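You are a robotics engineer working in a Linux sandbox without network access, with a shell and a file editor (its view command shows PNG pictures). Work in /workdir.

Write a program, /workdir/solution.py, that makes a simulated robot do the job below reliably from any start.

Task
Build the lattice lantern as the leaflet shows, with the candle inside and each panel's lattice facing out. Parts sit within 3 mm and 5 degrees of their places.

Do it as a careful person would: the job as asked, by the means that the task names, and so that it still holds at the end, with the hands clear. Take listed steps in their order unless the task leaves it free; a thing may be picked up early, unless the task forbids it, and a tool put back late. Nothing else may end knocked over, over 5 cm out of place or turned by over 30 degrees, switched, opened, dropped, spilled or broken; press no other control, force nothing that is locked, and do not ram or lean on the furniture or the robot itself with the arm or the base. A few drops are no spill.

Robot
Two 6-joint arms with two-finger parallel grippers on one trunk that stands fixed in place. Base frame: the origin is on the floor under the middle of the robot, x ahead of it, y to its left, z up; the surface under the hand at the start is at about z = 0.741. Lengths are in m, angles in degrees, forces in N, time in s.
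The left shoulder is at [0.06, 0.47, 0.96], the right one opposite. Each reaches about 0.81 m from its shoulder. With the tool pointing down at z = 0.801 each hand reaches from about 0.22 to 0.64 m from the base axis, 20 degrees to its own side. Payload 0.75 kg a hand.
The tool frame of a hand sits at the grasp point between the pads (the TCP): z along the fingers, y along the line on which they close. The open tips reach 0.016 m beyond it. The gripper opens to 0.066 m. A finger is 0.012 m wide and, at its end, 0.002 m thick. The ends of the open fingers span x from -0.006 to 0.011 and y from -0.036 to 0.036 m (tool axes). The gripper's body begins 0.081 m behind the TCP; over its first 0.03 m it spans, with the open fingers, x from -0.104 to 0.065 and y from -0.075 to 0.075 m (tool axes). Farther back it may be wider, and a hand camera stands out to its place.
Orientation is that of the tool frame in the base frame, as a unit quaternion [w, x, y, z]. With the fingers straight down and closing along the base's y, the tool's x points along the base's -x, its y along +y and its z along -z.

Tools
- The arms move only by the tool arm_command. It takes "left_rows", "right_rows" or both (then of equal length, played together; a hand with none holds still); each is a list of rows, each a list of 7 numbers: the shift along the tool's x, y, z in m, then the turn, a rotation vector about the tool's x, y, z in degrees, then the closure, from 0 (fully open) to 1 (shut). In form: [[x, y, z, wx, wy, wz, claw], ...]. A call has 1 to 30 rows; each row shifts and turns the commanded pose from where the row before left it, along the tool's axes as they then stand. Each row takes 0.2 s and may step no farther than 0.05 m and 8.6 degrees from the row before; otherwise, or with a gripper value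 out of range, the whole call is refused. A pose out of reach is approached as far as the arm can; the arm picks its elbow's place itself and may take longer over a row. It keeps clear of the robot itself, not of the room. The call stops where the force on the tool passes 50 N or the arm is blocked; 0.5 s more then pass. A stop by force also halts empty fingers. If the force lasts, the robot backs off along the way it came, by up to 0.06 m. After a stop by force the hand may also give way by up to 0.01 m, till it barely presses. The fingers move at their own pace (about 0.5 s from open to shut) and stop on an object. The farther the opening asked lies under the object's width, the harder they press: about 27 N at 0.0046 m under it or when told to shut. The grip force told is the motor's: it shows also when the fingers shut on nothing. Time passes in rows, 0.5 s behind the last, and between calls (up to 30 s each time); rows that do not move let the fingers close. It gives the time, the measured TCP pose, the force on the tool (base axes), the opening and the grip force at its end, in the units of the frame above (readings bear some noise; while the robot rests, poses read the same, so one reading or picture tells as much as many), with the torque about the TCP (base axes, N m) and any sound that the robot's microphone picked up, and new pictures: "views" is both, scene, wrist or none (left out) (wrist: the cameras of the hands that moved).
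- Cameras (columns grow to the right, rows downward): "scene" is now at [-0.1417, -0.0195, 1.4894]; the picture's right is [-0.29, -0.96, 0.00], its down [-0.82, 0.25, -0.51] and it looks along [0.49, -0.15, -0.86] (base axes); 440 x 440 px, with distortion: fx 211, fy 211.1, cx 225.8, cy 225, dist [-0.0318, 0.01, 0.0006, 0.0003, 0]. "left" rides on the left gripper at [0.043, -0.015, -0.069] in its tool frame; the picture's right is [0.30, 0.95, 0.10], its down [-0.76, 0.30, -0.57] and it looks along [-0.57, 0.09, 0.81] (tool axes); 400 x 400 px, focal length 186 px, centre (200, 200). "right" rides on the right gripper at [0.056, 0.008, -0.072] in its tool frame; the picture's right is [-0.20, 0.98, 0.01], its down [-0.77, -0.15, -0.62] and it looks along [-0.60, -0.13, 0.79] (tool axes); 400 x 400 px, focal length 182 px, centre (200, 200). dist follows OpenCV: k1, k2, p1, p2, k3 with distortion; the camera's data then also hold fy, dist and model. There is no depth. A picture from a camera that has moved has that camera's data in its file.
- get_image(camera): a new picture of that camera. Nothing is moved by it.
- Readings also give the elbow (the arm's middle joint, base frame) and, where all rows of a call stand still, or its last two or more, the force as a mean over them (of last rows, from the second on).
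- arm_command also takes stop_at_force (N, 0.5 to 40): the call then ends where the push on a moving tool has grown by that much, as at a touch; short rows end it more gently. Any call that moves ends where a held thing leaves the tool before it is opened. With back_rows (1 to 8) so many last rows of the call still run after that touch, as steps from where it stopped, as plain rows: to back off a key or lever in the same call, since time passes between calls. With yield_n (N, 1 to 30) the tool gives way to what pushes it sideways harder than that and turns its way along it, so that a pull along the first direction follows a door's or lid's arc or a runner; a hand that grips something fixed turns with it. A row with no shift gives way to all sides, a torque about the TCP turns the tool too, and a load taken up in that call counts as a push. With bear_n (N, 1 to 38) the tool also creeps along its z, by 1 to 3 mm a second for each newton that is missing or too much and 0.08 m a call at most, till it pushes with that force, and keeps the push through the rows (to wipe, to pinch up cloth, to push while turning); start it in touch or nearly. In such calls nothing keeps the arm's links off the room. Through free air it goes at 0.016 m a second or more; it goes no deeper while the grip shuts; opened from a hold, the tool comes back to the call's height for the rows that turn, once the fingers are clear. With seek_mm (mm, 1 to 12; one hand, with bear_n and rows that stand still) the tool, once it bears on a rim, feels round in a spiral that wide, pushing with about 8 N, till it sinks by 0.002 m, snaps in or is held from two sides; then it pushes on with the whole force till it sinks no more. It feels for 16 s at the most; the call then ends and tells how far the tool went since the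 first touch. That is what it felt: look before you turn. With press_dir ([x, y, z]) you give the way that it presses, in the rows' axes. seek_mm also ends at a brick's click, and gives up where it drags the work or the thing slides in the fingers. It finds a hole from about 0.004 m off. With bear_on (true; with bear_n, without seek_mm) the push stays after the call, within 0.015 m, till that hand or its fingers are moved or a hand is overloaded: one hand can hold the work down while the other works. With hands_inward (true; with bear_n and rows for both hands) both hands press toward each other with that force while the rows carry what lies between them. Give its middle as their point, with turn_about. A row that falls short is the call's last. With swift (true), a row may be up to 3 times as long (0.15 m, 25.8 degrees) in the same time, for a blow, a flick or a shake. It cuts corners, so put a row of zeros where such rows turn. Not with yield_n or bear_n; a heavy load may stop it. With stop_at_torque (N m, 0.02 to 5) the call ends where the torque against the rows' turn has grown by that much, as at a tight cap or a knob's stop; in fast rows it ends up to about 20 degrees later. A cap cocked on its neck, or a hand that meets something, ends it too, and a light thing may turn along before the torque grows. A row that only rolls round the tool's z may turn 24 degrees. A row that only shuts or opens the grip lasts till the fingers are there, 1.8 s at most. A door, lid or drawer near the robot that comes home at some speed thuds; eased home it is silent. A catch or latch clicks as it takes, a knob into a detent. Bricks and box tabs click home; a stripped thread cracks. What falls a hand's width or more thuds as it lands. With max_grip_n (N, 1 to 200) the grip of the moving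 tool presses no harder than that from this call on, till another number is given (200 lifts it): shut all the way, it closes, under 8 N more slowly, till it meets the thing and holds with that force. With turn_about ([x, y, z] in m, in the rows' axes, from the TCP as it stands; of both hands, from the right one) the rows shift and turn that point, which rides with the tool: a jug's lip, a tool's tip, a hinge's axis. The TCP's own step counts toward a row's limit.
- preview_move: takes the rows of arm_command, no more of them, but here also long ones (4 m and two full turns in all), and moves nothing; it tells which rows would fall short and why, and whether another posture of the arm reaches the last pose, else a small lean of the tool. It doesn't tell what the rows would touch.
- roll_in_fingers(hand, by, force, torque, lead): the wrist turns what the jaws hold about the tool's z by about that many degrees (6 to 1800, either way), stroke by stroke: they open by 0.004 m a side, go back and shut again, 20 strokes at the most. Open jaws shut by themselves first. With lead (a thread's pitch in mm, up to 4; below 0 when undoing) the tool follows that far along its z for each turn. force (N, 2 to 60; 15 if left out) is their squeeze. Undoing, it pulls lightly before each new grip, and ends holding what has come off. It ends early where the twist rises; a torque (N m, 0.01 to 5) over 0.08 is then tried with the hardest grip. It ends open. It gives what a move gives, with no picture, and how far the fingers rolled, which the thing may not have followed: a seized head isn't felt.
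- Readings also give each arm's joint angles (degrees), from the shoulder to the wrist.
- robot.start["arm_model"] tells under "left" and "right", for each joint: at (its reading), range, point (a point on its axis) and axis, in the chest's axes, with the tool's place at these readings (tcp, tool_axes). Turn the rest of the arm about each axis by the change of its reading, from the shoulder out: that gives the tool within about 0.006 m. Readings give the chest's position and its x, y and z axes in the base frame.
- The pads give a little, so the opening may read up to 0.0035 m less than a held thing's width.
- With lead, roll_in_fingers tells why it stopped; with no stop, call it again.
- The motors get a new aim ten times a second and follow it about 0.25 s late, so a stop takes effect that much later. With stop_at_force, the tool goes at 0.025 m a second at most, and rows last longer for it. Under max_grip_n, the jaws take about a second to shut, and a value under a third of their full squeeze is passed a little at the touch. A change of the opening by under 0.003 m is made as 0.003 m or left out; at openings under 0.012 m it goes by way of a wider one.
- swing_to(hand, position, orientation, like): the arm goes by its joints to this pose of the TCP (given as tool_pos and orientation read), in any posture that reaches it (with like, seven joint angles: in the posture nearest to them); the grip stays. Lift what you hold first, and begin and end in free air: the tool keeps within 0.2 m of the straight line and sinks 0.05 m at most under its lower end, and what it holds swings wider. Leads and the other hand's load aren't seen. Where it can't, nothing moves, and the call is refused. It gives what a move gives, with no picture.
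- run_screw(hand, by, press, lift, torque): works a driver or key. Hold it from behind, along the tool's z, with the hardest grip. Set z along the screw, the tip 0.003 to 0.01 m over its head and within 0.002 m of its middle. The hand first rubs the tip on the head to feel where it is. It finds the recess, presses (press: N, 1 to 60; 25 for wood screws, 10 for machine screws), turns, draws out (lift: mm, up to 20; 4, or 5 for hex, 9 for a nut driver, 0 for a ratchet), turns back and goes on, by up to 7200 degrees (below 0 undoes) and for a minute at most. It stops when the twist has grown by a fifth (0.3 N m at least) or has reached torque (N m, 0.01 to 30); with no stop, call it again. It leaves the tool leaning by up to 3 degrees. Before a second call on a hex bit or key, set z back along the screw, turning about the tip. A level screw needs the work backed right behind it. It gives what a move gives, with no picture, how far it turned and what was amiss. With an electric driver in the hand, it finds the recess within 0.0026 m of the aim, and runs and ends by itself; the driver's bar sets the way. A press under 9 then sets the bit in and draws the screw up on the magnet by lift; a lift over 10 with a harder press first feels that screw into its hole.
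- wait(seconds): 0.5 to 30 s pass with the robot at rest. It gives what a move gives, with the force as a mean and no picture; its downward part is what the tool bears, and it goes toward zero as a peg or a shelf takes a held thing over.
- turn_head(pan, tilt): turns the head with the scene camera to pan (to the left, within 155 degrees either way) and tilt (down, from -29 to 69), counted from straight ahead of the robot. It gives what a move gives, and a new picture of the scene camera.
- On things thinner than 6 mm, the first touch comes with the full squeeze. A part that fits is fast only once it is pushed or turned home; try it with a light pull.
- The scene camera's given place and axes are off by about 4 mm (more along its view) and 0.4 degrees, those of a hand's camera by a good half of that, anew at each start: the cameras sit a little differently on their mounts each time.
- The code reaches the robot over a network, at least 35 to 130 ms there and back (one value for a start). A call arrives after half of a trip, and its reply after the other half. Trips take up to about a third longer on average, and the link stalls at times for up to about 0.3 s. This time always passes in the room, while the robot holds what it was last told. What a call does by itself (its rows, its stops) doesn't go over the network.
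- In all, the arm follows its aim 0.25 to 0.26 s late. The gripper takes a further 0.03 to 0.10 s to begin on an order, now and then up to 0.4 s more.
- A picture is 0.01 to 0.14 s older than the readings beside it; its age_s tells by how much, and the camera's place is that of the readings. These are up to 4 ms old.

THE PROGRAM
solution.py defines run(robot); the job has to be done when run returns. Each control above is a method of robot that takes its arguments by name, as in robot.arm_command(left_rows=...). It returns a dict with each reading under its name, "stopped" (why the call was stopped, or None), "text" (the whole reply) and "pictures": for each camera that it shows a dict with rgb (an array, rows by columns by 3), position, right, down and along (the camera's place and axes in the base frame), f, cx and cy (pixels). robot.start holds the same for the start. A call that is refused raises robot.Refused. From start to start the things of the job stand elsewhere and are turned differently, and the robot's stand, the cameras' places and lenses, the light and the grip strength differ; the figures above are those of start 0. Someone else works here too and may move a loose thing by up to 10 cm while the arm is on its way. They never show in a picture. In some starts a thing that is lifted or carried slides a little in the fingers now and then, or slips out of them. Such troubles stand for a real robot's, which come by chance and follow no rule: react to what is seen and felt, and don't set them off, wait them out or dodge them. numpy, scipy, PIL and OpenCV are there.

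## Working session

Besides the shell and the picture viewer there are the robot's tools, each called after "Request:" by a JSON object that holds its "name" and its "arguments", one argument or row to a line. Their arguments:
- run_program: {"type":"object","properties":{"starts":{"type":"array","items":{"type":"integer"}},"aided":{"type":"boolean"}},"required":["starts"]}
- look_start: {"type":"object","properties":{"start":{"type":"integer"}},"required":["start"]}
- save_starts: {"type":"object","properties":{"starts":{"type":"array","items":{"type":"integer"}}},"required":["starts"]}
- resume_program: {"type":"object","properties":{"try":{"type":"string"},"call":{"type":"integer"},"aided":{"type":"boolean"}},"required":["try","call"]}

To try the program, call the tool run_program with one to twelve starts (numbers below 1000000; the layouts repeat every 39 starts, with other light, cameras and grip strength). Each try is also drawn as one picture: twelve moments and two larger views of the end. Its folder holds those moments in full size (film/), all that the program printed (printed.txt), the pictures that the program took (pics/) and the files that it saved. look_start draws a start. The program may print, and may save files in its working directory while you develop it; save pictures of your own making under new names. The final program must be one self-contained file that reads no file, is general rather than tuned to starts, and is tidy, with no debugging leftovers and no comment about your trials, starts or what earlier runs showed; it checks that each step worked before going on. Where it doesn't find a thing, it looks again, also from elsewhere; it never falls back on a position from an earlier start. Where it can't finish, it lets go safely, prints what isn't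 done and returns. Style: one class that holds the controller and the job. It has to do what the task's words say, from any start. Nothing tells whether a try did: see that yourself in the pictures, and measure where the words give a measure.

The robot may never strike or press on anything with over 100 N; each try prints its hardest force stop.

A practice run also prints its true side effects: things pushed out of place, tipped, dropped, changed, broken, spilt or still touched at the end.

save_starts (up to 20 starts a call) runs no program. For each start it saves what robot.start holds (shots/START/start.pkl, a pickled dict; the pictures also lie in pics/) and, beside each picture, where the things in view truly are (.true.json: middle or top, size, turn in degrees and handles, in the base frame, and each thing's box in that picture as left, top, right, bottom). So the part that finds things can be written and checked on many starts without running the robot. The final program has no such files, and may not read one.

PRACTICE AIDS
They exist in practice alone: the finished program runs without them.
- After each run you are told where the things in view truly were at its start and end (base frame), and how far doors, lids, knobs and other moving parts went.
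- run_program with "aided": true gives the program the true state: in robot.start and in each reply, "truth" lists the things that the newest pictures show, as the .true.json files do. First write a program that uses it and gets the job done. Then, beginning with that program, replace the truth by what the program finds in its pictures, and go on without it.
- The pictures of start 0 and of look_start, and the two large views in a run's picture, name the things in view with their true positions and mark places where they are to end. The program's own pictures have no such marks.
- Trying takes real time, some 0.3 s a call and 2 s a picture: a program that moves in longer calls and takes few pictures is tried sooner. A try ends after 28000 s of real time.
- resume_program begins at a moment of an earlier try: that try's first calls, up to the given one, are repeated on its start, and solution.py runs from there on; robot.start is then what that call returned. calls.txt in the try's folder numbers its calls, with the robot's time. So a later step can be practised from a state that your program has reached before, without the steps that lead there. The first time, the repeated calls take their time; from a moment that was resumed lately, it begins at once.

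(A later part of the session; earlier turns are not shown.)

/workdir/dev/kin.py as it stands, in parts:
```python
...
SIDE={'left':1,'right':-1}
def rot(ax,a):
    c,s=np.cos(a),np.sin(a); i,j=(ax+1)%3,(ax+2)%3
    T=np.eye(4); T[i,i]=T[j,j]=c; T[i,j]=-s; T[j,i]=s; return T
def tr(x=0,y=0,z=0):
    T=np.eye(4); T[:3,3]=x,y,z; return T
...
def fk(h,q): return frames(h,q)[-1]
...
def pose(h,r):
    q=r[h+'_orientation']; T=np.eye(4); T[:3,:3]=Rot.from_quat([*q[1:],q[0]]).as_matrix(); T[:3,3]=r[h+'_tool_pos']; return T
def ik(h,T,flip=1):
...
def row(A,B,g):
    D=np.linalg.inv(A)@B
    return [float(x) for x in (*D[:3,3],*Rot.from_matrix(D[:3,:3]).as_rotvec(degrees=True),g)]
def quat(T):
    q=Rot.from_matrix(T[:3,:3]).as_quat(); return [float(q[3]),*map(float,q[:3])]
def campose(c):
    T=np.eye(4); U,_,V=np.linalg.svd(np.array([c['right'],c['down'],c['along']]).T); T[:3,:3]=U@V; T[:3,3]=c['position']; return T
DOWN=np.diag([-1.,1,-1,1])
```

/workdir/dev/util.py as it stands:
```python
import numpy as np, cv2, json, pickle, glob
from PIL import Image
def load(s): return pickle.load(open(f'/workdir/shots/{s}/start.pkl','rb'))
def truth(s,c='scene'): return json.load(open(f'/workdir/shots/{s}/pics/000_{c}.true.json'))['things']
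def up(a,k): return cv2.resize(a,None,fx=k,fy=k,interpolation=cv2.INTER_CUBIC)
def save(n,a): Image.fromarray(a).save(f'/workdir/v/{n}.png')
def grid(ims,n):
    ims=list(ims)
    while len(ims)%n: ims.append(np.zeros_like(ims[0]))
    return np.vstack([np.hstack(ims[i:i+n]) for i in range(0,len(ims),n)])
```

```bash
cd /workdir/runs; ls; cat $(ls -d *_start0 | tail -1)/printed.txt | grep -v '^left_\|^right_'; cat $(ls -d *_start1 | tail -1)/printed.txt | grep -v '^left_\|^right_' | head -40
```

```text
002_start1
004_start0
005_start0
005_start1
clock: 1.2
chest position: [-0.0, -0.0003, 0.9599]
chest axes: [[1.0, 0.0, 0.0], [0.0, 1.0, 0.0], [0.0, 0.0, 1.0]]
head pan, tilt: [-16.6, 59.2]
1.9 [0. 0. 0. 0. 0. 0.] [ 0.24  2.31  0.09 -0.38  0.18  0.28] [-0.24 -2.31 -0.09  0.38 -0.18 -0.28] [7.1, -9.6, 1.4] [0.11, 0.17, 0.08]
2.7 [0. 0. 0. 0. 0. 0.] [ 0.24  2.31  0.09 -0.38  0.18  0.28] [-0.24 -2.31 -0.09  0.38 -0.18 -0.28] [7.2, -9.1, 0.7] [0.13, 0.17, 0.03]
3.5 [ 0.25  0.25 -0.25  0.25  0.25  0.25] [ 0.28  2.3   0.07 -0.12  0.17  0.27] [-0.03 -2.05 -0.32  0.37  0.08 -0.02] [2.7, -3.9, -1.2] [-0.21, -0.08, -0.04]
4.2 [ 0.5  0.5 -0.5  0.5  0.5  0.5] [0.42 2.24 0.17 0.04 0.12 0.36] [ 0.08 -1.74 -0.67  0.46  0.38  0.14] [0.9, -2.5, -2.2] [-0.11, 0.04, 0.03]
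5.0 [ 0.75  0.75 -0.75  0.75  0.75  0.75] [0.62 2.25 0.13 0.63 0.37 0.59] [ 0.13 -1.5  -0.88  0.12  0.38  0.16] [-1.5, 1.1, -4.0] [-0.2, -0.05, 0.01]
5.7 [ 1.  1. -1.  1.  1.  1.] [ 1.03  2.3  -0.37  0.77  0.81  1.2 ] [-0.03 -1.3  -0.63  0.23  0.19 -0.2 ] [-1.9, 3.5, -4.1] [-0.14, -0.15, -0.02]
6.5 [ 1.5  1.5 -1.5  1.5  1.5  1.5] [ 1.37  2.22 -0.35  1.25  1.12  1.61] [ 0.13 -0.72 -1.15  0.25  0.38 -0.11] [-4.2, 4.4, -4.0] [-0.2, -0.08, -0.03]
7.3 [ 2.  2. -2.  2.  2.  2.] [ 1.81  2.38 -1.61  1.64  2.21  1.8 ] [ 0.19 -0.38 -0.39  0.36 -0.21  0.2 ] [-6.0, 7.6, -1.9] [-0.18, -0.07, -0.02]
8.0 [ 2.  2. -2.  2.  2.  2.] [ 1.81  2.37 -1.58  1.91  2.13  1.86] [ 0.19 -0.37 -0.42  0.09 -0.13  0.14] [-3.2, 4.3, -1.3] [0.03, 0.07, 0.01]
8.8 [ 2.  2. -2.  2.  2.  2.] [ 1.81  2.37 -1.58  1.91  2.13  1.86] [ 0.19 -0.37 -0.42  0.09 -0.13  0.14] [-3.7, 4.2, 0.3] [0.02, 0.06, 0.03]
9.5 [ 2.1  2.1 -2.1  2.1  2.1  2.1] [ 1.82  2.38 -1.6   1.91  2.13  1.87] [ 0.28 -0.28 -0.5   0.19 -0.03  0.23] [-2.0, 2.0, 1.0] [0.06, 0.11, 0.04]
10.3 [ 2.2  2.2 -2.2  2.2  2.2  2.2] [ 2.02  2.35 -1.52  1.83  1.95  1.94] [ 0.18 -0.15 -0.68  0.37  0.25  0.26] [-3.3, 2.3, 0.9] [0.14, 0.18, 0.13]
11.1 [ 2.3  2.3 -2.3  2.3  2.3  2.3] [ 2.14  2.49 -1.56  1.86  2.07  2.05] [ 0.16 -0.19 -0.74  0.44  0.23  0.25] [-5.0, 6.3, -1.7] [-0.19, -0.1, -0.05]
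11.8 [ 2.  2. -2.  2.  2.  2.] [ 2.14  2.54 -1.53  1.87  2.    2.03] [-0.14 -0.54 -0.47  0.13 -0.   -0.03] [-2.4, 2.8, 0.2] [0.13, 0.12, 0.06]
12.6 [ 1.7  1.7 -1.7  1.7  1.7  1.7] [ 1.85  2.59 -1.67  1.74  1.96  1.89] [-0.15 -0.89 -0.03 -0.04 -0.26 -0.19] [1.6, -2.0, 2.3] [0.16, 0.09, 0.05]
13.3 [ 1.4  1.4 -1.4  1.4  1.4  1.4] [ 1.43  2.6  -1.69  1.56  1.99  1.39] [-0.03 -1.2   0.29 -0.16 -0.59  0.01] [1.4, -2.0, 1.9] [0.13, 0.05, 0.0]
14.1 [ 1.1  1.1 -1.1  1.1  1.1  1.1] [ 1.21  2.54 -1.47  1.15  1.66  1.07] [-0.11 -1.44  0.37 -0.05 -0.56  0.03] [3.7, -5.2, 1.9] [0.21, 0.05, 0.03]
14.9 [ 0.8  0.8 -0.8  0.8  0.8  0.8] [ 0.98  2.54 -0.69  0.87  0.86  1.03] [-0.18 -1.74 -0.11 -0.07 -0.06 -0.23] [5.1, -6.4, 2.4] [0.21, 0.08, 0.04]
15.7 [ 0.5  0.5 -0.5  0.5  0.5  0.5] [ 0.48  2.55 -0.64  0.6   0.85  0.7 ] [ 0.02 -2.05  0.14 -0.1  -0.35 -0.2 ] [2.5, -3.4, -0.9] [-0.06, -0.13, -0.02]
16.5 [ 0.2  0.2 -0.2  0.2  0.2  0.2] [ 0.29  2.58 -0.39  0.21  0.41  0.26] [-0.09 -2.38  0.19 -0.01 -0.21 -0.06] [5.5, -9.0, 1.7] [0.19, 0.07, 0.07]
17.2 [-0.1 -0.1  0.1 -0.1 -0.1 -0.1] [-0.06  2.5  -0.13  0.04  0.2  -0.23] [-0.04 -2.6   0.23 -0.14 -0.3   0.13] [7.0, -8.9, 1.9] [0.19, 0.05, 0.03]
18.0 [-0.4 -0.4  0.4 -0.4 -0.4 -0.4] [-0.39  2.2   0.11 -0.23  0.11 -0.49] [-0.01 -2.6   0.29 -0.17 -0.51  0.09] [5.1, -6.6, -0.4] [0.11, -0.05, -0.02]
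18.8 [-0.7 -0.7  0.7 -0.7 -0.7 -0.7] [-0.69  2.05  0.11 -0.55  0.01 -0.72] [-0.01 -2.75  0.59 -0.15 -0.71  0.02] [6.0, -9.3, 1.1] [0.19, 0.05, 0.05]
19.6 [-1. -1.  1. -1. -1. -1.] [-0.96  1.86  0.35 -0.79 -0.22 -0.98] [-0.04 -2.86  0.65 -0.21 -0.78 -0.02] [6.5, -9.7, 1.2] [0.2, 0.06, 0.04]
20.3 [-1. -1.  1. -1. -1. -1.] [-0.96  1.86  0.35 -0.79 -0.22 -0.98] [-0.04 -2.86  0.65 -0.21 -0.78 -0.02] [6.5, -9.2, 1.4] [0.22, 0.08, 0.04]
21.5 [-4. -4.  4. -4. -4. -4.] [-3.89 -1.63  3.69 -3.91 -3.58 -3.98] [-0.11 -2.37  0.31 -0.09 -0.42 -0.02] [5.8, -8.7, 1.7] [0.23, 0.04, 0.0]
22.6 [-4. -4.  4. -4. -4. -4.] [-3.97 -1.62  3.8  -3.89 -3.68 -4.1 ] [-0.03 -2.38  0.2  -0.11 -0.32  0.1 ] [5.4, -9.1, 2.4] [0.23, 0.05, 0.03]
23.8 [-4. -4.  4. -4. -4. -4.] [-3.97 -1.62  3.8  -3.89 -3.68 -4.1 ] [-0.03 -2.38  0.2  -0.11 -0.32  0.1 ] [6.2, -8.3, 2.4] [0.2, 0.05, 0.02]
25.0 [ 4.  4. -4.  4.  4.  4.] [ 3.86  3.97 -3.23  3.57  3.9   3.89] [ 0.14  0.03 -0.77  0.43  0.1   0.11] [-6.9, 7.1, -0.8] [-0.16, -0.07, -0.03]
26.1 [ 4.  4. -4.  4.  4.  4.] [ 3.95  4.11 -3.4   3.62  3.98  4.11] [ 0.05 -0.11 -0.6   0.38  0.02 -0.11] [-6.7, 7.9, -2.6] [-0.21, -0.02, 0.0]
27.3 [ 4.  4. -4.  4.  4.  4.] [ 3.95  4.11 -3.4   3.62  3.98  4.11] [ 0.05 -0.11 -0.6   0.38  0.02 -0.11] [-7.3, 8.0, -2.2] [-0.19, -0.04, -0.04]
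28.4 [0. 0. 0. 0. 0. 0.] [ 0.06  2.41 -0.27  0.13  0.57  0.07] [-0.06 -2.41  0.27 -0.13 -0.57 -0.07] [6.7, -8.4, 2.4] [0.19, 0.05, 0.03]
29.6 [0. 0. 0. 0. 0. 0.] [ 0.09  2.39 -0.27 -0.05  0.55  0.14] [-0.09 -2.39  0.27  0.05 -0.55 -0.14] [6.9, -8.3, 1.3] [0.23, 0.06, 0.04]
clock: 32.3
chest position: [-0.0, -0.0003, 0.9599]
chest axes: [[1.0, 0.0, 0.0], [0.0, 1.0, 0.0], [0.0, 0.0, 1.0]]
head pan, tilt: [-16.6, 59.2]
33.1 [0. 0. 0. 0. 0. 0.] [-0.16  0.15  1.02  0.15  0.13 -0.29] [ 0.16 -0.15 -1.02 -0.15 -0.13  0.29] [-5.6, -8.4, -2.1] [-0.13, 0.18, 0.0]
33.8 [0. 0. 0. 0. 0. 0.] [-0.16  0.15  1.02  0.15  0.13 -0.29] [ 0.16 -0.15 -1.02 -0.15 -0.13  0.29] [-5.6, -8.3, -2.5] [-0.13, 0.15, -0.04]
34.7 [ 0.25  0.25 -0.25  0.25  0.25  0.25] [0.19 0.46 0.69 0.32 0.11 0.14] [ 0.06 -0.21 -0.94 -0.07  0.14  0.11] [-7.0, -8.9, -3.8] [0.08, -0.11, 0.04]
35.4 [ 0.5  0.5 -0.5  0.5  0.5  0.5] [0.32 0.73 0.26 0.6  0.5  0.25] [ 0.18 -0.23 -0.76 -0.1   0.    0.25] [-5.3, -9.8, -4.4] [0.11, -0.13, 0.04]
36.2 [ 0.75  0.75 -0.75  0.75  0.75  0.75] [0.56 0.93 0.24 0.6  0.52 0.4 ] [ 0.19 -0.18 -0.99  0.15  0.23  0.35] [-5.3, -8.7, -2.7] [0.02, -0.04, 0.02]
37.0 [ 1.  1. -1.  1.  1.  1.] [0.82 1.07 0.2  0.73 0.46 0.77] [ 0.18 -0.07 -1.2   0.27  0.54  0.23] [-6.3, -9.8, -3.0] [0.05, -0.1, 0.07]
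37.7 [ 1.5  1.5 -1.5  1.5  1.5  1.5] [ 1.35  1.88 -0.84  1.19  1.56  1.4 ] [ 0.15 -0.38 -0.66  0.31 -0.06  0.1 ] [-5.4, -9.5, -2.3] [0.1, -0.14, 0.08]
38.5 [ 2.  2. -2.  2.  2.  2.] [ 1.82  2.17 -0.99  1.85  1.69  1.74] [ 0.18 -0.17 -1.01  0.15  0.31  0.26] [-6.5, -9.6, -3.0] [0.08, -0.12, 0.06]
39.2 [ 2.  2. -2.  2.  2.  2.] [ 1.83  2.18 -1.    1.85  1.7   1.76] [ 0.17 -0.18 -1.    0.15  0.3   0.24] [-3.5, -8.0, -1.8] [0.02, -0.11, 0.05]
40.0 [ 2.  2. -2.  2.  2.  2.] [ 1.83  2.18 -1.    1.85  1.7   1.76] [ 0.17 -0.18 -1.    0.15  0.3   0.24] [-5.2, -8.2, -1.5] [0.03, -0.1, 0.05]
40.8 [ 2.1  2.1 -2.1  2.1  2.1  2.1] [ 1.99  2.23 -1.09  1.95  1.83  1.87] [ 0.11 -0.13 -1.01  0.15  0.27  0.23] [-4.9, -7.2, -1.8] [0.01, -0.06, 0.04]
41.5 [ 2.2  2.2 -2.2  2.2  2.2  2.2] [ 2.01  2.41 -1.2   2.13  1.89  1.97] [ 0.19 -0.21 -1.    0.07  0.31  0.23] [-4.0, -8.7, -2.4] [0.04, -0.06, 0.06]
42.3 [ 2.3  2.3 -2.3  2.3  2.3  2.3] [ 2.17  2.35 -1.07  2.18  1.75  2.04] [ 0.13 -0.05 -1.23  0.12  0.55  0.26] [-4.8, -9.1, -2.2] [0.09, -0.12, 0.06]
43.0 [ 2.  2. -2.  2.  2.  2.] [ 2.19  2.36 -1.08  2.18  1.75  2.06] [-0.19 -0.36 -0.92 -0.18  0.25 -0.06] [-5.5, -7.3, -2.8] [0.09, -0.13, 0.0]
43.8 [ 1.7  1.7 -1.7  1.7  1.7  1.7] [ 1.99  2.42 -1.19  1.71  1.87  1.93] [-0.29 -0.72 -0.51 -0.01 -0.17 -0.23] [-0.7, -1.4, 0.4] [-0.11, 0.14, -0.04]
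44.6 [ 1.4  1.4 -1.4  1.4  1.4  1.4] [ 1.56  2.38 -1.09  1.69  1.82  1.51] [-0.16 -0.98 -0.31 -0.29 -0.42 -0.11] [-1.9, -3.4, -1.3] [-0.02, 0.07, -0.03]
45.5 [ 1.1  1.1 -1.1  1.1  1.1  1.1] [ 1.2   2.41 -1.16  1.49  1.5   1.22] [-0.1  -1.31  0.06 -0.39 -0.4  -0.12] [0.7, 1.4, 1.6] [0.0, 0.12, -0.1]
46.3 [ 0.8  0.8 -0.8  0.8  0.8  0.8] [ 0.96  2.34 -0.96  1.11  1.11  1.23] [-0.16 -1.54  0.16 -0.31 -0.31 -0.43] [4.0, 7.0, 2.5] [-0.06, 0.08, -0.08]
47.0 [ 0.5  0.5 -0.5  0.5  0.5  0.5] [ 0.6   2.36 -0.84  0.73  0.83  0.53] [-0.1  -1.86  0.34 -0.23 -0.33 -0.03] [3.7, 7.0, 1.9] [-0.09, 0.17, -0.04]
47.8 [ 0.2  0.2 -0.2  0.2  0.2  0.2] [ 0.35  2.33 -0.76  0.44  0.8   0.35] [-0.15 -2.13  0.56 -0.24 -0.6  -0.15] [3.1, 5.8, 2.0] [-0.05, 0.12, -0.06]
48.6 [-0.1 -0.1  0.1 -0.1 -0.1 -0.1] [ 0.07  2.33 -0.21  0.37  0.29  0.22] [-0.17 -2.43  0.31 -0.47 -0.39 -0.32] [7.3, 11.4, 2.2] [-0.07, 0.15, -0.07]
49.3 [-0.4 -0.4  0.4 -0.4 -0.4 -0.4] [-0.12  2.22  0.19 -0.09 -0.01 -0.38] [-0.28 -2.62  0.21 -0.31 -0.39 -0.02] [7.0, 10.4, 1.3] [-0.08, 0.12, -0.06]
50.1 [-0.7 -0.7  0.7 -0.7 -0.7 -0.7] [-0.46  1.88  0.58 -0.46 -0.37 -0.47] [-0.24 -2.58  0.12 -0.24 -0.33 -0.23] [6.6, 10.0, 2.1] [-0.14, 0.16, -0.1]
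50.8 [-1. -1.  1. -1. -1. -1.] [-0.79  1.34  1.25 -0.82 -1.07 -0.5 ] [-0.21 -2.34 -0.25 -0.18  0.07 -0.5 ] [6.4, 9.8, 0.7] [-0.09, 0.16, -0.08]
51.6 [-1. -1.  1. -1. -1. -1.] [-0.83  1.33  1.27 -0.82 -1.08 -0.53] [-0.17 -2.33 -0.27 -0.18  0.08 -0.47] [5.4, 8.3, 1.1] [-0.04, 0.1, -0.06]
52.8 [-4. -4.  4. -4. -4. -4.] [-3.92 -1.26  3.49 -3.43 -3.46 -3.99] [-0.08 -2.74  0.51 -0.57 -0.54 -0.01] [7.4, 9.1, 2.3] [-0.11, 0.15, -0.08]
53.9 [-4. -4.  4. -4. -4. -4.] [-3.95 -1.27  3.55 -3.43 -3.51 -4.  ] [-0.05 -2.73  0.45 -0.57 -0.49  0.  ] [6.6, 9.6, 2.2] [-0.11, 0.15, -0.1]
55.1 [-4. -4.  4. -4. -4. -4.] [-3.95 -1.27  3.55 -3.43 -3.51 -4.  ] [-0.05 -2.73  0.45 -0.57 -0.49  0.  ] [7.5, 9.7, 1.8] [-0.11, 0.18, -0.09]
56.2 [ 4.  4. -4.  4.  4.  4.] [ 4.05  4.47 -3.27  3.65  3.82  3.89] [-0.05 -0.47 -0.73  0.35  0.18  0.11] [-5.2, -9.9, -3.6] [0.1, -0.13, 0.05]
57.4 [ 4.  4. -4.  4.  4.  4.] [ 4.09  4.61 -3.46  3.69  4.05  4.02] [-0.09 -0.61 -0.54  0.31 -0.05 -0.02] [-5.7, -10.1, -2.1] [0.13, -0.13, 0.03]
58.6 [ 4.  4. -4.  4.  4.  4.] [ 4.09  4.61 -3.46  3.69  4.05  4.02] [-0.09 -0.61 -0.54  0.31 -0.05 -0.02] [-5.7, -11.0, -2.8] [0.15, -0.18, 0.01]
59.7 [0. 0. 0. 0. 0. 0.] [ 0.34  2.76 -0.54  0.18  0.29  0.42] [-0.34 -2.76  0.54 -0.18 -0.29 -0.42] [7.4, 10.9, 2.1] [-0.07, 0.14, -0.03]
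60.9 [0. 0. 0. 0. 0. 0.] [ 0.34  2.79 -0.61  0.12  0.4   0.3 ] [-0.34 -2.79  0.61 -0.12 -0.4  -0.3 ] [6.6, 10.2, 1.3] [-0.09, 0.15, -0.06]
clock: 1.2
chest position: [-0.0, 0.0001, 0.9601]
chest axes: [[1.0, 0.0, 0.0], [0.0, 1.0, 0.0], [0.0, 0.0, 1.0]]
head pan, tilt: [-4.6, 43.8]
2.0 [0. 0. 0. 0. 0. 0.] [ 0.19  0.26  0.75 -0.31  0.26  0.17] [-0.19 -0.26 -0.75  0.31 -0.26 -0.17] [-4.9, 8.2, -2.1] [0.14, 0.15, 0.02]
2.8 [0. 0. 0. 0. 0. 0.] [ 0.19  0.26  0.75 -0.31  0.26  0.17] [-0.19 -0.26 -0.75  0.31 -0.26 -0.17] [-4.3, 8.7, -2.6] [0.13, 0.21, 0.05]
3.5 [ 0.25  0.25 -0.25  0.25  0.25  0.25] [ 0.2   0.55  0.44 -0.15  0.31  0.15] [ 0.05 -0.3  -0.69  0.4  -0.06  0.1 ] [-6.2, 8.0, -2.8] [-0.06, 0.04, -0.01]
4.3 [ 0.5  0.5 -0.5  0.5  0.5  0.5] [0.41 0.61 0.33 0.14 0.37 0.31] [ 0.09 -0.11 -0.83  0.36  0.13  0.19] [-5.8, 6.8, -2.6] [0.01, 0.05, 0.02]
5.1 [ 0.75  0.75 -0.75  0.75  0.75  0.75] [0.58 0.82 0.28 0.53 0.34 0.38] [ 0.17 -0.07 -1.03  0.22  0.41  0.37] [-5.1, 7.7, -2.5] [-0.14, 0.02, -0.03]
5.9 [ 1.  1. -1.  1.  1.  1.] [ 0.9   1.25 -0.24  0.54  0.83  0.89] [ 0.1  -0.25 -0.76  0.46  0.17  0.11] [-6.5, 6.7, -2.8] [-0.18, -0.05, -0.01]
6.7 [ 1.5  1.5 -1.5  1.5  1.5  1.5] [ 1.29  1.59 -0.45  1.39  1.08  1.36] [ 0.21 -0.09 -1.05  0.11  0.42  0.14] [-7.7, 8.5, -3.2] [-0.22, -0.08, -0.06]
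7.7 [ 2.  2. -2.  2.  2.  2.] [ 2.02  2.12 -1.    1.7   1.44  2.2 ] [-0.02 -0.12 -1.    0.3   0.56 -0.2 ] [-6.0, 8.1, -2.8] [-0.24, -0.06, -0.03]
8.5 [ 2.  2. -2.  2.  2.  2.] [ 2.    2.21 -1.14  1.94  1.64  2.05] [-0.   -0.21 -0.86  0.06  0.36 -0.05] [-4.8, 8.1, -3.6] [-0.23, -0.04, -0.06]
9.3 [ 2.  2. -2.  2.  2.  2.] [ 2.    2.21 -1.14  1.94  1.64  2.05] [-0.   -0.21 -0.86  0.06  0.36 -0.05] [-6.1, 8.9, -3.2] [-0.19, -0.09, -0.09]
10.1 [ 2.1  2.1 -2.1  2.1  2.1  2.1] [ 2.    2.22 -1.08  1.94  1.57  2.03] [ 0.1  -0.12 -1.02  0.16  0.53  0.07] [-6.1, 7.2, -2.3] [-0.12, -0.01, -0.01]
10.8 [ 2.2  2.2 -2.2  2.2  2.2  2.2] [ 2.13  2.23 -1.07  1.93  1.52  2.15] [ 0.07 -0.03 -1.13  0.27  0.68  0.05] [-7.1, 7.5, -3.0] [-0.13, -0.05, 0.02]
11.6 [ 2.3  2.3 -2.3  2.3  2.3  2.3] [ 2.29  2.45 -1.51  1.86  2.22  2.57] [ 0.01 -0.15 -0.79  0.44  0.08 -0.27] [-5.9, 6.7, -1.3] [-0.15, 0.0, -0.02]
12.4 [ 2.  2. -2.  2.  2.  2.] [ 2.17  2.45 -1.48  1.98  2.18  2.31] [-0.17 -0.45 -0.52  0.02 -0.18 -0.31] [0.6, 0.3, 1.3] [0.17, 0.12, 0.07]
13.2 [ 1.7  1.7 -1.7  1.7  1.7  1.7] [ 1.89  2.41 -1.36  1.89  1.61  1.83] [-0.19 -0.71 -0.34 -0.19  0.09 -0.13] [2.9, -4.1, 2.7] [0.19, 0.08, 0.04]
14.0 [ 1.4  1.4 -1.4  1.4  1.4  1.4] [ 1.55  2.5  -1.52  1.58  1.71  1.58] [-0.15 -1.1   0.12 -0.18 -0.31 -0.18] [-0.4, 0.6, 0.1] [-0.07, -0.12, -0.12]
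14.8 [ 1.1  1.1 -1.1  1.1  1.1  1.1] [ 1.36  2.44 -1.33  1.12  1.55  1.43] [-0.26 -1.34  0.23 -0.02 -0.45 -0.33] [4.3, -3.3, 2.2] [0.14, 0.06, 0.02]
15.6 [ 0.8  0.8 -0.8  0.8  0.8  0.8] [ 0.87  2.45 -1.    1.04  1.32  0.88] [-0.07 -1.65  0.2  -0.24 -0.52 -0.08] [4.9, -5.3, 0.6] [0.15, 0.05, -0.02]
16.4 [ 0.5  0.5 -0.5  0.5  0.5  0.5] [ 0.66  2.47 -0.64  0.56  1.06  0.69] [-0.16 -1.97  0.14 -0.06 -0.56 -0.19] [6.0, -7.3, 2.8] [0.23, 0.07, 0.01]
17.2 [ 0.2  0.2 -0.2  0.2  0.2  0.2] [0.33 2.28 0.22 0.39 0.13 0.07] [-0.13 -2.08 -0.42 -0.19  0.07  0.13] [7.8, -10.3, 1.5] [0.2, 0.08, 0.03]
18.0 [-0.1 -0.1  0.1 -0.1 -0.1 -0.1] [ 0.09  2.3   0.16 -0.08  0.14 -0.07] [-0.19 -2.4  -0.06 -0.02 -0.24 -0.03] [5.9, -8.4, 1.1] [0.23, 0.08, 0.06]
18.8 [-0.4 -0.4  0.4 -0.4 -0.4 -0.4] [-0.17  2.26  0.11 -0.44  0.14 -0.34] [-0.23 -2.66  0.29  0.04 -0.54 -0.06] [4.5, -5.6, -0.2] [0.07, -0.02, -0.02]
19.6 [-0.7 -0.7  0.7 -0.7 -0.7 -0.7] [-0.66  1.78  0.55 -0.42 -0.42 -0.44] [-0.04 -2.48  0.15 -0.28 -0.28 -0.26] [7.1, -9.5, 2.0] [0.21, 0.06, 0.03]
20.4 [-1. -1.  1. -1. -1. -1.] [-0.79  1.57  0.69 -0.95 -0.52 -0.58] [-0.21 -2.57  0.31 -0.05 -0.48 -0.42] [7.6, -9.6, 1.8] [0.17, 0.03, 0.02]
21.2 [-1. -1.  1. -1. -1. -1.] [-0.81  1.55  0.72 -0.95 -0.53 -0.6 ] [-0.19 -2.55  0.28 -0.05 -0.47 -0.4 ] [7.2, -9.5, 1.1] [0.22, 0.07, 0.05]
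22.6 [-4. -4.  4. -4. -4. -4.] [-3.8  -1.62  3.87 -3.82 -3.59 -3.82] [-0.2  -2.38  0.13 -0.18 -0.41 -0.18] [6.5, -9.4, 1.4] [0.19, 0.06, 0.0]
23.8 [-4. -4.  4. -4. -4. -4.] [-3.85 -1.69  3.95 -3.85 -3.68 -3.99] [-0.15 -2.31  0.05 -0.15 -0.32 -0.01] [6.1, -9.5, 2.0] [0.2, 0.08, -0.02]
24.9 [-4. -4.  4. -4. -4. -4.] [-3.85 -1.69  3.95 -3.85 -3.68 -3.99] [-0.15 -2.31  0.05 -0.15 -0.32 -0.01] [6.3, -9.5, 1.3] [0.27, 0.1, 0.02]
26.1 [ 4.  4. -4.  4.  4.  4.] [ 3.87  4.01 -3.02  3.58  3.64  3.94] [ 0.13 -0.01 -0.98  0.42  0.36  0.06] [-6.4, 8.0, -3.0] [-0.17, -0.05, -0.03]
27.3 [ 4.  4. -4.  4.  4.  4.] [ 3.89  4.04 -3.05  3.74  3.69  3.81] [ 0.11 -0.04 -0.95  0.26  0.31  0.19] [-7.0, 9.0, -3.2] [-0.22, -0.09, -0.04]
28.5 [ 4.  4. -4.  4.  4.  4.] [ 3.89  4.04 -3.05  3.74  3.69  3.81] [ 0.11 -0.04 -0.95  0.26  0.31  0.19] [-6.2, 8.1, -2.5] [-0.22, -0.1, -0.04]
29.7 [0. 0. 0. 0. 0. 0.] [ 0.25  2.58 -0.23  0.12  0.31  0.21] [-0.25 -2.58  0.23 -0.12 -0.31 -0.21] [7.4, -9.3, 1.8] [0.23, 0.07, 0.07]
30.9 [0. 0. 0. 0. 0. 0.] [ 0.22  2.58 -0.21  0.13  0.3   0.17] [-0.22 -2.58  0.21 -0.13 -0.3  -0.17] [8.1, -9.3, 1.5] [0.21, 0.06, 0.02]
clock: 33.6
chest position: [-0.0, 0.0001, 0.9601]
chest axes: [[1.0, 0.0, 0.0], [0.0, 1.0, 0.0], [0.0, 0.0, 1.0]]
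```

```bash
cd /workdir; cat > dev/drive.py <<'E'
from kin import *
import pickle
LO=np.radians([-170,-100,20,-170,-100,-170]);HI=np.radians([170,66,170,170,121,170])
def ok(q): return q is not None and (q>LO).all() and (q<HI).all() and abs(q[4])>.25
class D:
    def __init__(s,robot):
        s.r=robot; s.log=[('start',None,robot.start)]; s.q={}; s.g={'left':0,'right':0}; s.last=robot.start
        s.cam={h:np.linalg.inv(pose(h,robot.start))@campose(robot.start['pictures'][h]) for h in SIDE}
        for h in SIDE:
            T=tr(.36,.42*SIDE[h],1.08)@DOWN
            robot.swing_to(hand=h,position=list(T[:3,3]),orientation=quat(T)); s.q[h]=ik(h,T)
        s.home=dict(s.q)
    def send(s,h,P,views,**k):
        rows=[row(a,b,s.g[h]) for a,b in zip(P,P[1:])]+[[0]*6+[s.g[h]]]*2
        while rows:
            r=s.r.arm_command(**{h+'_rows':rows[:30]},views=views if len(rows)<=30 else 'none',**k); rows=rows[30:]
            if r['stopped'] or 'out of reach' in r['text']: print(len(s.log),r['text'][-300:])
        s.last=r; s.log.append((h,s.q[h].copy(),r)); return r
    def goq(s,h,q,views='none',n=None):
        q0=s.q[h]; n=n or int(np.degrees(np.abs(q-q0).sum())/7)+1; s.q[h]=q
        return s.send(h,[fk(h,q0+(q-q0)*i/n) for i in range(n+1)],views)
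    def go(s,h,T,views='none',step=.02,**k):
        A=fk(h,s.q[h]); rv=Rot.from_matrix(A[:3,:3].T@T[:3,:3]).as_rotvec(); n=int(max(np.linalg.norm(T[:3,3]-A[:3,3])/step,np.linalg.norm(rv)/.13))+1
        P=[]
        for i in range(n+1):
            B=np.eye(4); B[:3,:3]=A[:3,:3]@Rot.from_rotvec(rv*i/n).as_matrix(); B[:3,3]=A[:3,3]+(T[:3,3]-A[:3,3])*i/n; P.append(B)
        s.q[h]=ik(h,T); return s.send(h,P,views,**k)
    def pic(s,h):
        r=s.r.get_image(camera=h); s.log.append((h,None,r)); return r
    def save(s): pickle.dump(s.log,open('log.pkl','wb'))
E
cat > solution.py <<'E'
import sys; sys.path.insert(0,'/workdir/dev')
from drive import *
def run(robot):
    d=D(robot); rng=np.random.default_rng(1)
    r=robot.turn_head(pan=0,tilt=45); d.log.append(('scene',None,r))
    b=np.array([t['centre'] for t in r['truth'] if t['name']=='lantern base'][0])
    for h in SIDE:
        n=0
        while n<45:
            T=tr(rng.uniform(.25,.6),rng.uniform(-.2,.3)*SIDE[h],rng.uniform(.94,1.04))@rot(2,rng.uniform(-3.14,3.14))@rot(1,rng.uniform(-.8,.8))@rot(0,rng.uniform(-.4,.4))@DOWN
            q=ik(h,T)
            if not ok(q) or abs(q[3])>1.7: continue
            p=np.linalg.inv(T@d.cam[h])@[*b,1]; u=p[:2]/p[2]
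            if abs(u[0])>.4 or not -.65<u[1]<-.35: continue
            if min(fk(h,d.q[h]+(q-d.q[h])*t)[2,3] for t in np.linspace(0,1,10))<.938: continue
            d.goq(h,q,'wrist'); n+=1
            if n%9==0:
                for k in range(4): d.goq(h,q+np.radians(rng.uniform(-2,2,6)),'wrist')
        q=d.q[h].copy(); q[1]-=.25; d.goq(h,q); d.goq(h,d.home[h])
    d.save()
E
```

```text
(no output)
```

Request:
{"name": "run_program", "arguments": {
  "starts": [3,6,8],
  "aided": true
}}

```text
start 3: the simulator could not run this start; take another

start 6: the program ran to its end; ended at 803 s after 195 calls; force stops 0; side effects: none; picture: runs/006_start6/film.png
truly, at the start (base frame, m): lantern base middle [0.458, 0.054, 0.758], turned -73.0 degrees; grooved post middle [0.467, 0.309, 0.83], turned 74.0 degrees; grooved post middle [0.534, 0.291, 0.83], turned -16.0 degrees; grooved post middle [0.448, 0.242, 0.83], turned -92.0 degrees; grooved post middle [0.515, 0.223, 0.83], turned -92.0 degrees; lattice panel middle [0.419, -0.139, 0.811], turned 74.0 degrees; lattice panel middle [0.473, -0.154, 0.811], turned 74.0 degrees; lattice panel middle [0.527, -0.17, 0.811], turned 74.0 degrees; lattice panel middle [0.58, -0.185, 0.811], turned 74.0 degrees; battery candle middle [0.3, -0.039, 0.766], turned 69.0 degrees; top rail middle [0.469, -0.287, 0.754], turned 8.0 degrees; top rail middle [0.322, 0.308, 0.754], turned -95.0 degrees; dark handle bar middle [0.386, 0.279, 0.758], turned -86.0 degrees; panel holder middle [0.5, -0.162, 0.761], turned -106.0 degrees; post holder middle [0.491, 0.266, 0.761], turned -106.0 degrees
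truly, at the end (base frame, m): lantern base middle [0.458, 0.054, 0.758], turned -73.0 degrees; grooved post middle [0.467, 0.309, 0.83], turned 74.0 degrees; grooved post middle [0.534, 0.291, 0.83], turned -16.0 degrees; grooved post middle [0.448, 0.242, 0.83], turned -92.0 degrees; grooved post middle [0.515, 0.223, 0.83], turned -92.0 degrees; lattice panel middle [0.419, -0.139, 0.811], turned 74.0 degrees; lattice panel middle [0.473, -0.154, 0.811], turned 74.0 degrees; lattice panel middle [0.527, -0.17, 0.811], turned 74.0 degrees; lattice panel middle [0.58, -0.185, 0.811], turned 74.0 degrees; battery candle middle [0.3, -0.039, 0.766], turned 69.0 degrees; top rail middle [0.469, -0.287, 0.754], turned 8.0 degrees; top rail middle [0.322, 0.308, 0.754], turned -95.0 degrees; dark handle bar middle [0.386, 0.279, 0.758], turned -86.0 degrees; candleholder middle [0.363, -0.502, 0.77], turned -68.0 degrees; candleholder middle [0.498, -0.425, 0.77], turned -94.0 degrees; post holder middle [0.491, 0.266, 0.761], turned -106.0 degrees
truly, parts that move: display tray left wall turns from 90 (shut) to 0 (open) degrees: -0 at the start, -0 to -0 on the way, -0 at the end

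start 8: the program ran to its end; ended at 797 s after 195 calls; force stops 0; side effects: none; picture: runs/006_start8/film.png
truly, at the start (base frame, m): lantern base middle [0.451, 0.053, 0.748], turned 143.0 degrees; grooved post middle [0.498, 0.237, 0.815], turned -11.0 degrees; grooved post middle [0.564, 0.236, 0.815], turned 167.0 degrees; grooved post middle [0.497, 0.171, 0.815], turned -78.0 degrees; grooved post middle [0.563, 0.171, 0.815], turned 103.0 degrees; lattice panel middle [0.332, -0.102, 0.798], turned 79.0 degrees; lattice panel middle [0.383, -0.113, 0.798], turned 79.0 degrees; lattice panel middle [0.435, -0.123, 0.798], turned 79.0 degrees; lattice panel middle [0.486, -0.133, 0.798], turned 79.0 degrees; battery candle middle [0.304, 0.091, 0.755], turned -67.0 degrees; top rail middle [0.46, -0.271, 0.744], turned -5.0 degrees; top rail middle [0.405, 0.375, 0.744], turned 102.0 degrees; dark handle bar middle [0.319, 0.297, 0.748], turned 83.0 degrees; panel holder middle [0.409, -0.118, 0.751], turned -101.0 degrees; post holder middle [0.53, 0.204, 0.751], turned -91.0 degrees; leaflet middle [0.778, 0.151, 0.879], turned -87.0 degrees
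truly, at the end (base frame, m): lantern base middle [0.451, 0.053, 0.748], turned 143.0 degrees; grooved post middle [0.498, 0.237, 0.815], turned -11.0 degrees; grooved post middle [0.564, 0.236, 0.815], turned 167.0 degrees; grooved post middle [0.497, 0.171, 0.815], turned -78.0 degrees; grooved post middle [0.563, 0.171, 0.815], turned 103.0 degrees; lattice panel middle [0.332, -0.102, 0.798], turned 79.0 degrees; lattice panel middle [0.383, -0.113, 0.798], turned 79.0 degrees; lattice panel middle [0.435, -0.123, 0.798], turned 79.0 degrees; lattice panel middle [0.486, -0.133, 0.798], turned 79.0 degrees; battery candle middle [0.304, 0.091, 0.755], turned -67.0 degrees; top rail middle [0.46, -0.271, 0.744], turned -5.0 degrees; top rail middle [0.405, 0.375, 0.744], turned 102.0 degrees; dark handle bar middle [0.319, 0.297, 0.748], turned 83.0 degrees; candleholder middle [0.31, -0.44, 0.763], turned -133.0 degrees; candleholder middle [0.432, -0.532, 0.762], turned -111.0 degrees; display tray left wall middle [0.379, -0.596, 0.739], turned to -0.0 degrees (shut 90.0, open 0.0)
truly, parts that move: display tray left wall turns from 90 (shut) to 0 (open) degrees: -0 at the start, -0 to -0 on the way, -0 at the end
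```

```bash
cd /workdir/dev; ls ../runs; python3 -c "
from util import *
L=pickle.load(open(sorted(glob.glob('../runs/*_start3'))[-1]+'/log.pkl','rb'))
save('a',grid([L[i][2]['pictures'][L[i][0]]['rgb'] for i in range(2,130,11)],4))
"
```

```text
002_start1
004_start0
005_start0
005_start1
006_start3
006_start6
006_start8Traceback (most recent call last):
  File "<string>", line 3, in <module>
    L=pickle.load(open(sorted(glob.glob('../runs/*_start3'))[-1]+'/log.pkl','rb'))
                  ~~~~^^^^^^^^^^^^^^^^^^^^^^^^^^^^^^^^^^^^^^^^^^^^^^^^^^^^^^^^^^^
FileNotFoundError: [Errno 2] No such file or directory: '../runs/006_start3/log.pkl'
```

View /workdir/v/a.png

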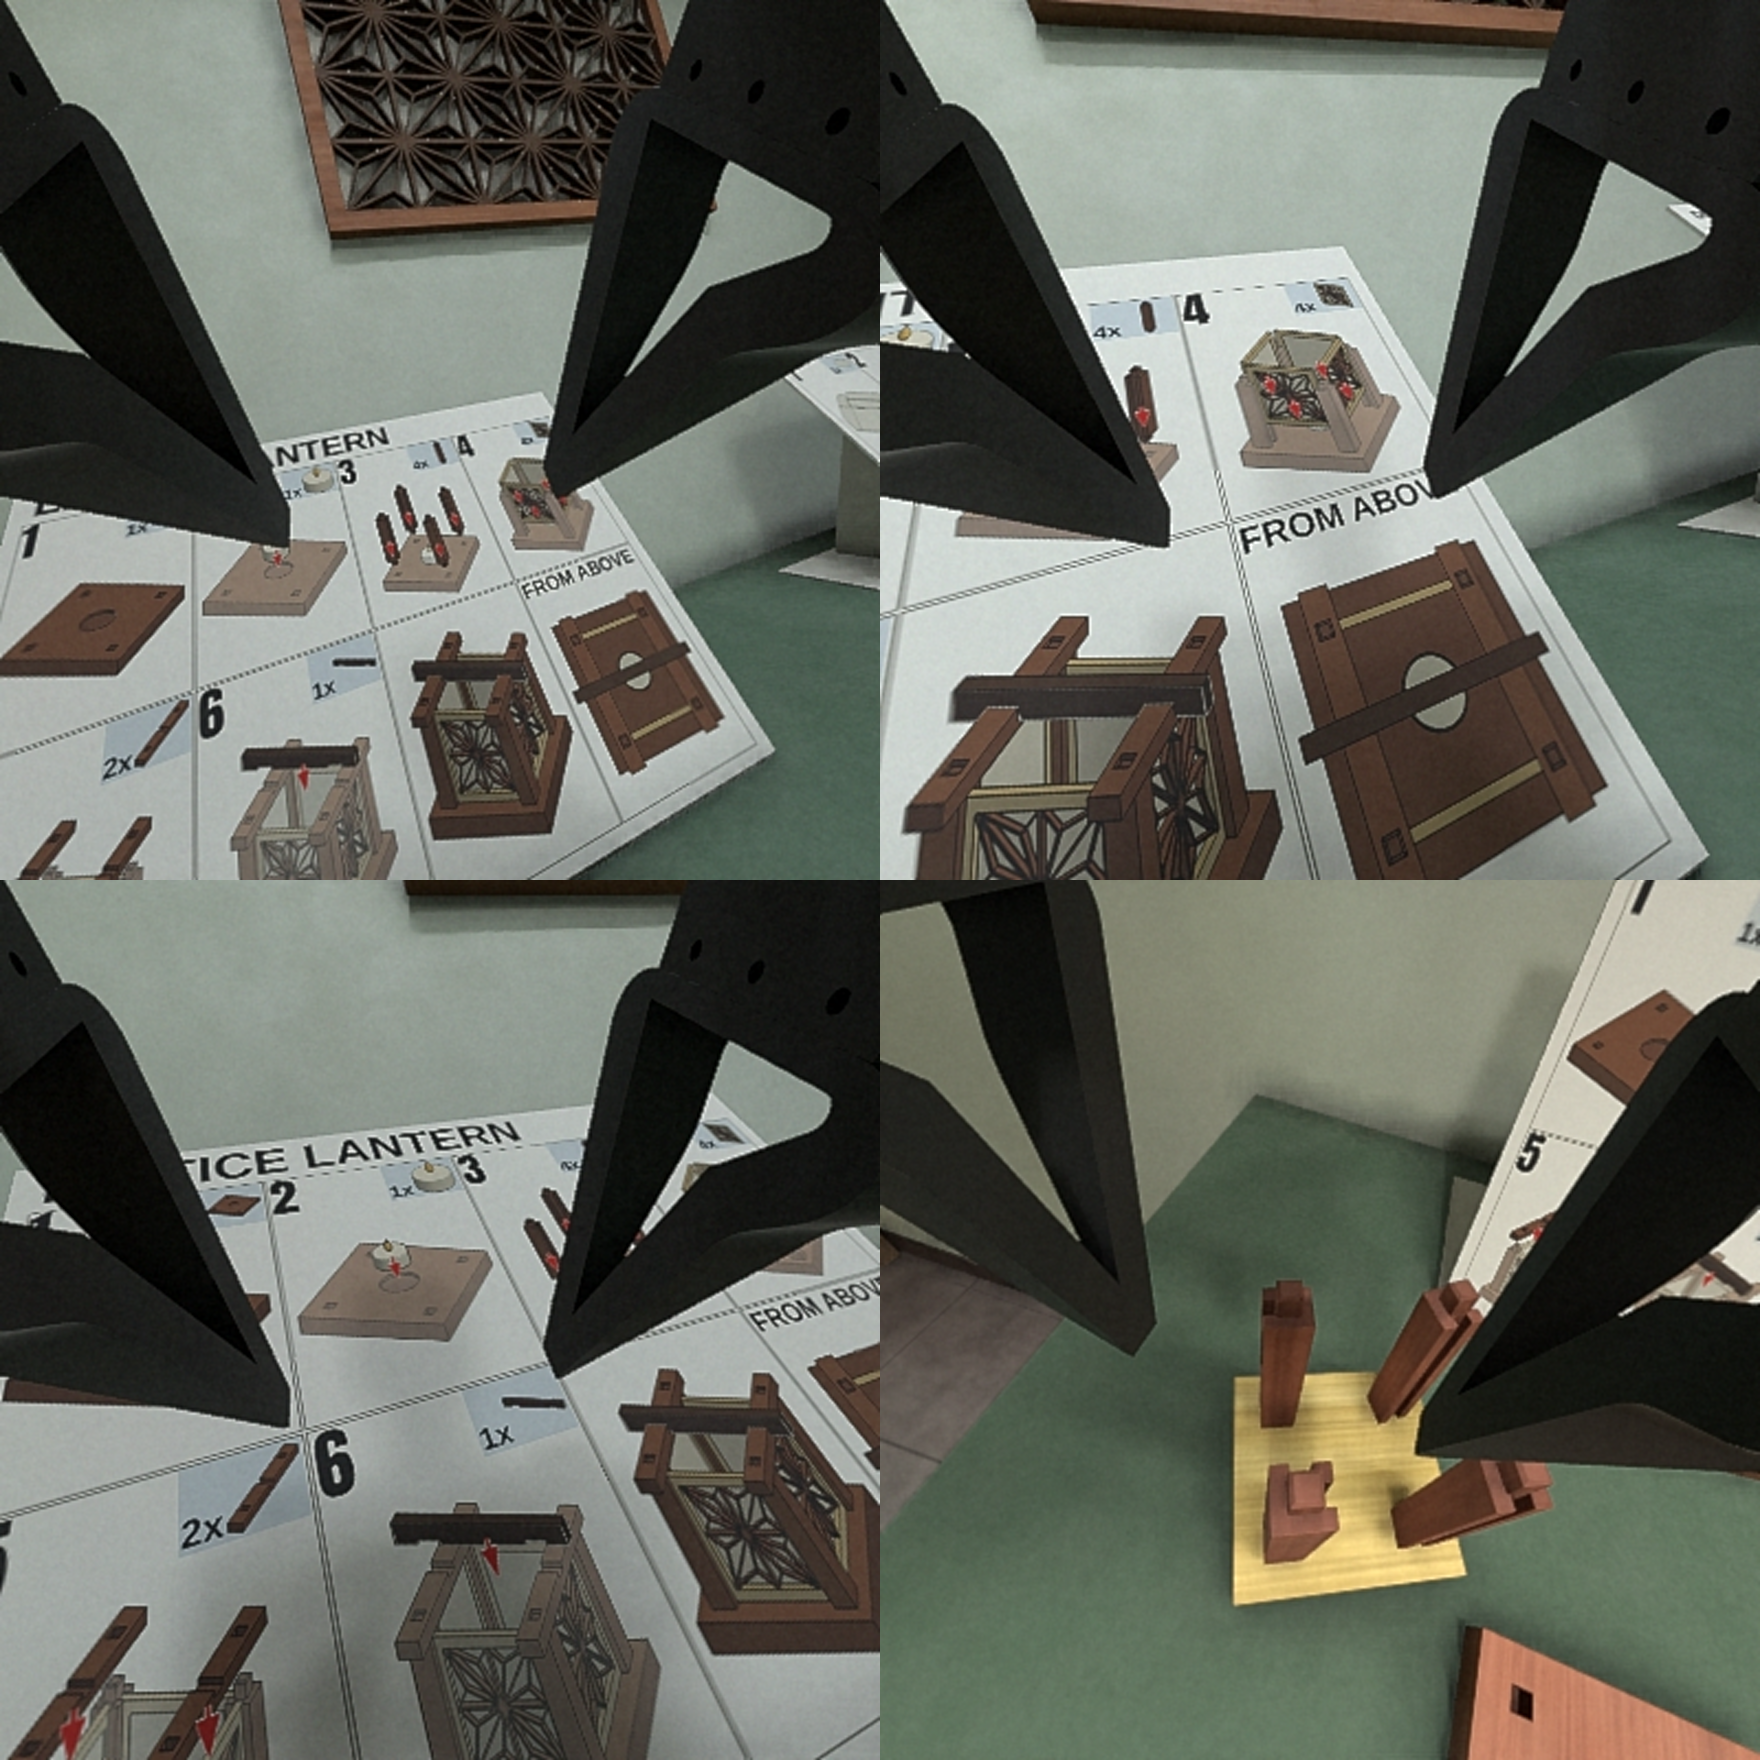

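```bash
cd /workdir/runs; ls -la --time-style=full-iso 006_start3 006_start6 | head -30; ls 006_start3/pics | tail -3; ps aux | head -20; cd ../dev
cat > guard.py <<'E'
import threading, os
def watchdog(sec,fn=None):
    def die():
        try:
            print('WATCHDOG',flush=True)
            if fn: fn()
        finally: os._exit(1)
    t=threading.Timer(sec,die); t.daemon=True; t.start(); return t
E
python3 -c "
from util import *
L=pickle.load(open('../runs/006_start6/log.pkl','rb'))
save('a',grid([L[i][2]['pictures'][L[i][0]]['rgb'] for i in range(2,130,16)],4))
"
```

```text
006_start3:
total 20
drwxr-xr-x 4 agent agent 4096 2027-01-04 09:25:52.140909428 +0000 .
drwxr-xr-x 9 agent agent 4096 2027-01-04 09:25:51.956909421 +0000 ..
drwxr-xr-x 2 agent agent 4096 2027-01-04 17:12:32.118090421 +0000 .link
drwxr-xr-x 2 agent agent 4096 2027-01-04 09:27:54.530561081 +0000 pics
-rw-r--r-- 1 agent agent    0 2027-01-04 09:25:52.115483103 +0000 printed.txt
-rw-r--r-- 1 agent agent 1023 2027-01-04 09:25:51.835846643 +0000 solution.py

006_start6:
total 64664
drwxr-xr-x 4 agent agent     4096 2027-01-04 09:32:22.160925879 +0000 .
drwxr-xr-x 9 agent agent     4096 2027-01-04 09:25:51.956909421 +0000 ..
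-rw-r--r-- 1 agent agent     4537 1970-01-01 00:00:00.000000000 +0000 calls.txt
drwxr-xr-x 2 agent agent     4096 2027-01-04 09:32:22.136925878 +0000 film
-rw-r--r-- 1 agent agent   993039 1970-01-01 00:00:00.000000000 +0000 film.png
-rw-r--r-- 1 agent agent 65180208 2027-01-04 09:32:12.096925454 +0000 log.pkl
drwxr-xr-x 2 agent agent    12288 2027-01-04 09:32:08.730815149 +0000 pics
-rw-r--r-- 1 agent agent        0 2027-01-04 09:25:51.624139241 +0000 printed.txt
-rw-r--r-- 1 agent agent     1023 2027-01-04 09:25:51.353899618 +0000 solution.py
086_left.png
087_left.json
087_left.png
USER       PID %CPU %MEM    VSZ   RSS TTY      STAT START   TIME COMMAND
root         1  0.1  0.3  64716 12692 ?        S<Ll 09:10   0:54 /process_api --firecracker-init --addr 0.0.0.0:2024 --max-ws-buffer-size 32768 --block-local-connections --log-vsock-port 5002 --control-vsock-port 5001 --listen-vsock-port 2024 --tcp-readiness-only --auth-required
root         2  0.0  0.0      0     0 ?        S    09:10   0:00 [kthreadd]
root         3  0.0  0.0      0     0 ?        S    09:10   0:00 [pool_workqueue_release]
root         4  0.0  0.0      0     0 ?        I<   09:10   0:00 [kworker/R-rcu_gp]
root         5  0.0  0.0      0     0 ?        I<   09:10   0:00 [kworker/R-sync_wq]
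root         6  0.0  0.0      0     0 ?        I<   09:10   0:00 [kworker/R-kvfree_rcu_reclaim]
root         7  0.0  0.0      0     0 ?        I<   09:10   0:00 [kworker/R-slub_flushwq]
root         8  0.0  0.0      0     0 ?        I<   09:10   0:00 [kworker/R-netns]
root         9  0.0  0.0      0     0 ?        I    09:10   0:00 [kworker/0:0-cgroup_pidlist_destroy]
root        10  0.0  0.0      0     0 ?        I<   09:10   0:00 [kworker/0:0H-kblockd]
root        13  0.0  0.0      0     0 ?        I<   09:10   0:00 [kworker/R-mm_percpu_wq]
root        14  0.0  0.0      0     0 ?        S    09:10   0:00 [ksoftirqd/0]
root        15  0.0  0.0      0     0 ?        I    09:10   0:00 [rcu_preempt]
root        16  0.0  0.0      0     0 ?        S    09:10   0:00 [rcu_exp_par_gp_kthread_worker/0]
root        17  0.0  0.0      0     0 ?        S    09:10   0:00 [rcu_exp_gp_kthread_worker]
root        18  0.0  0.0      0     0 ?        S    09:10   0:00 [migration/0]
root        19  0.0  0.0      0     0 ?        I<   09:10   0:00 [kworker/R-vmap_drain]
root        20  0.0  0.0      0     0 ?        I<   09:10   0:00 [kworker/R-vmap_drain_helpers]
root        21  0.0  0.0      0     0 ?        S    09:10   0:00 [cpuhp/0]
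```

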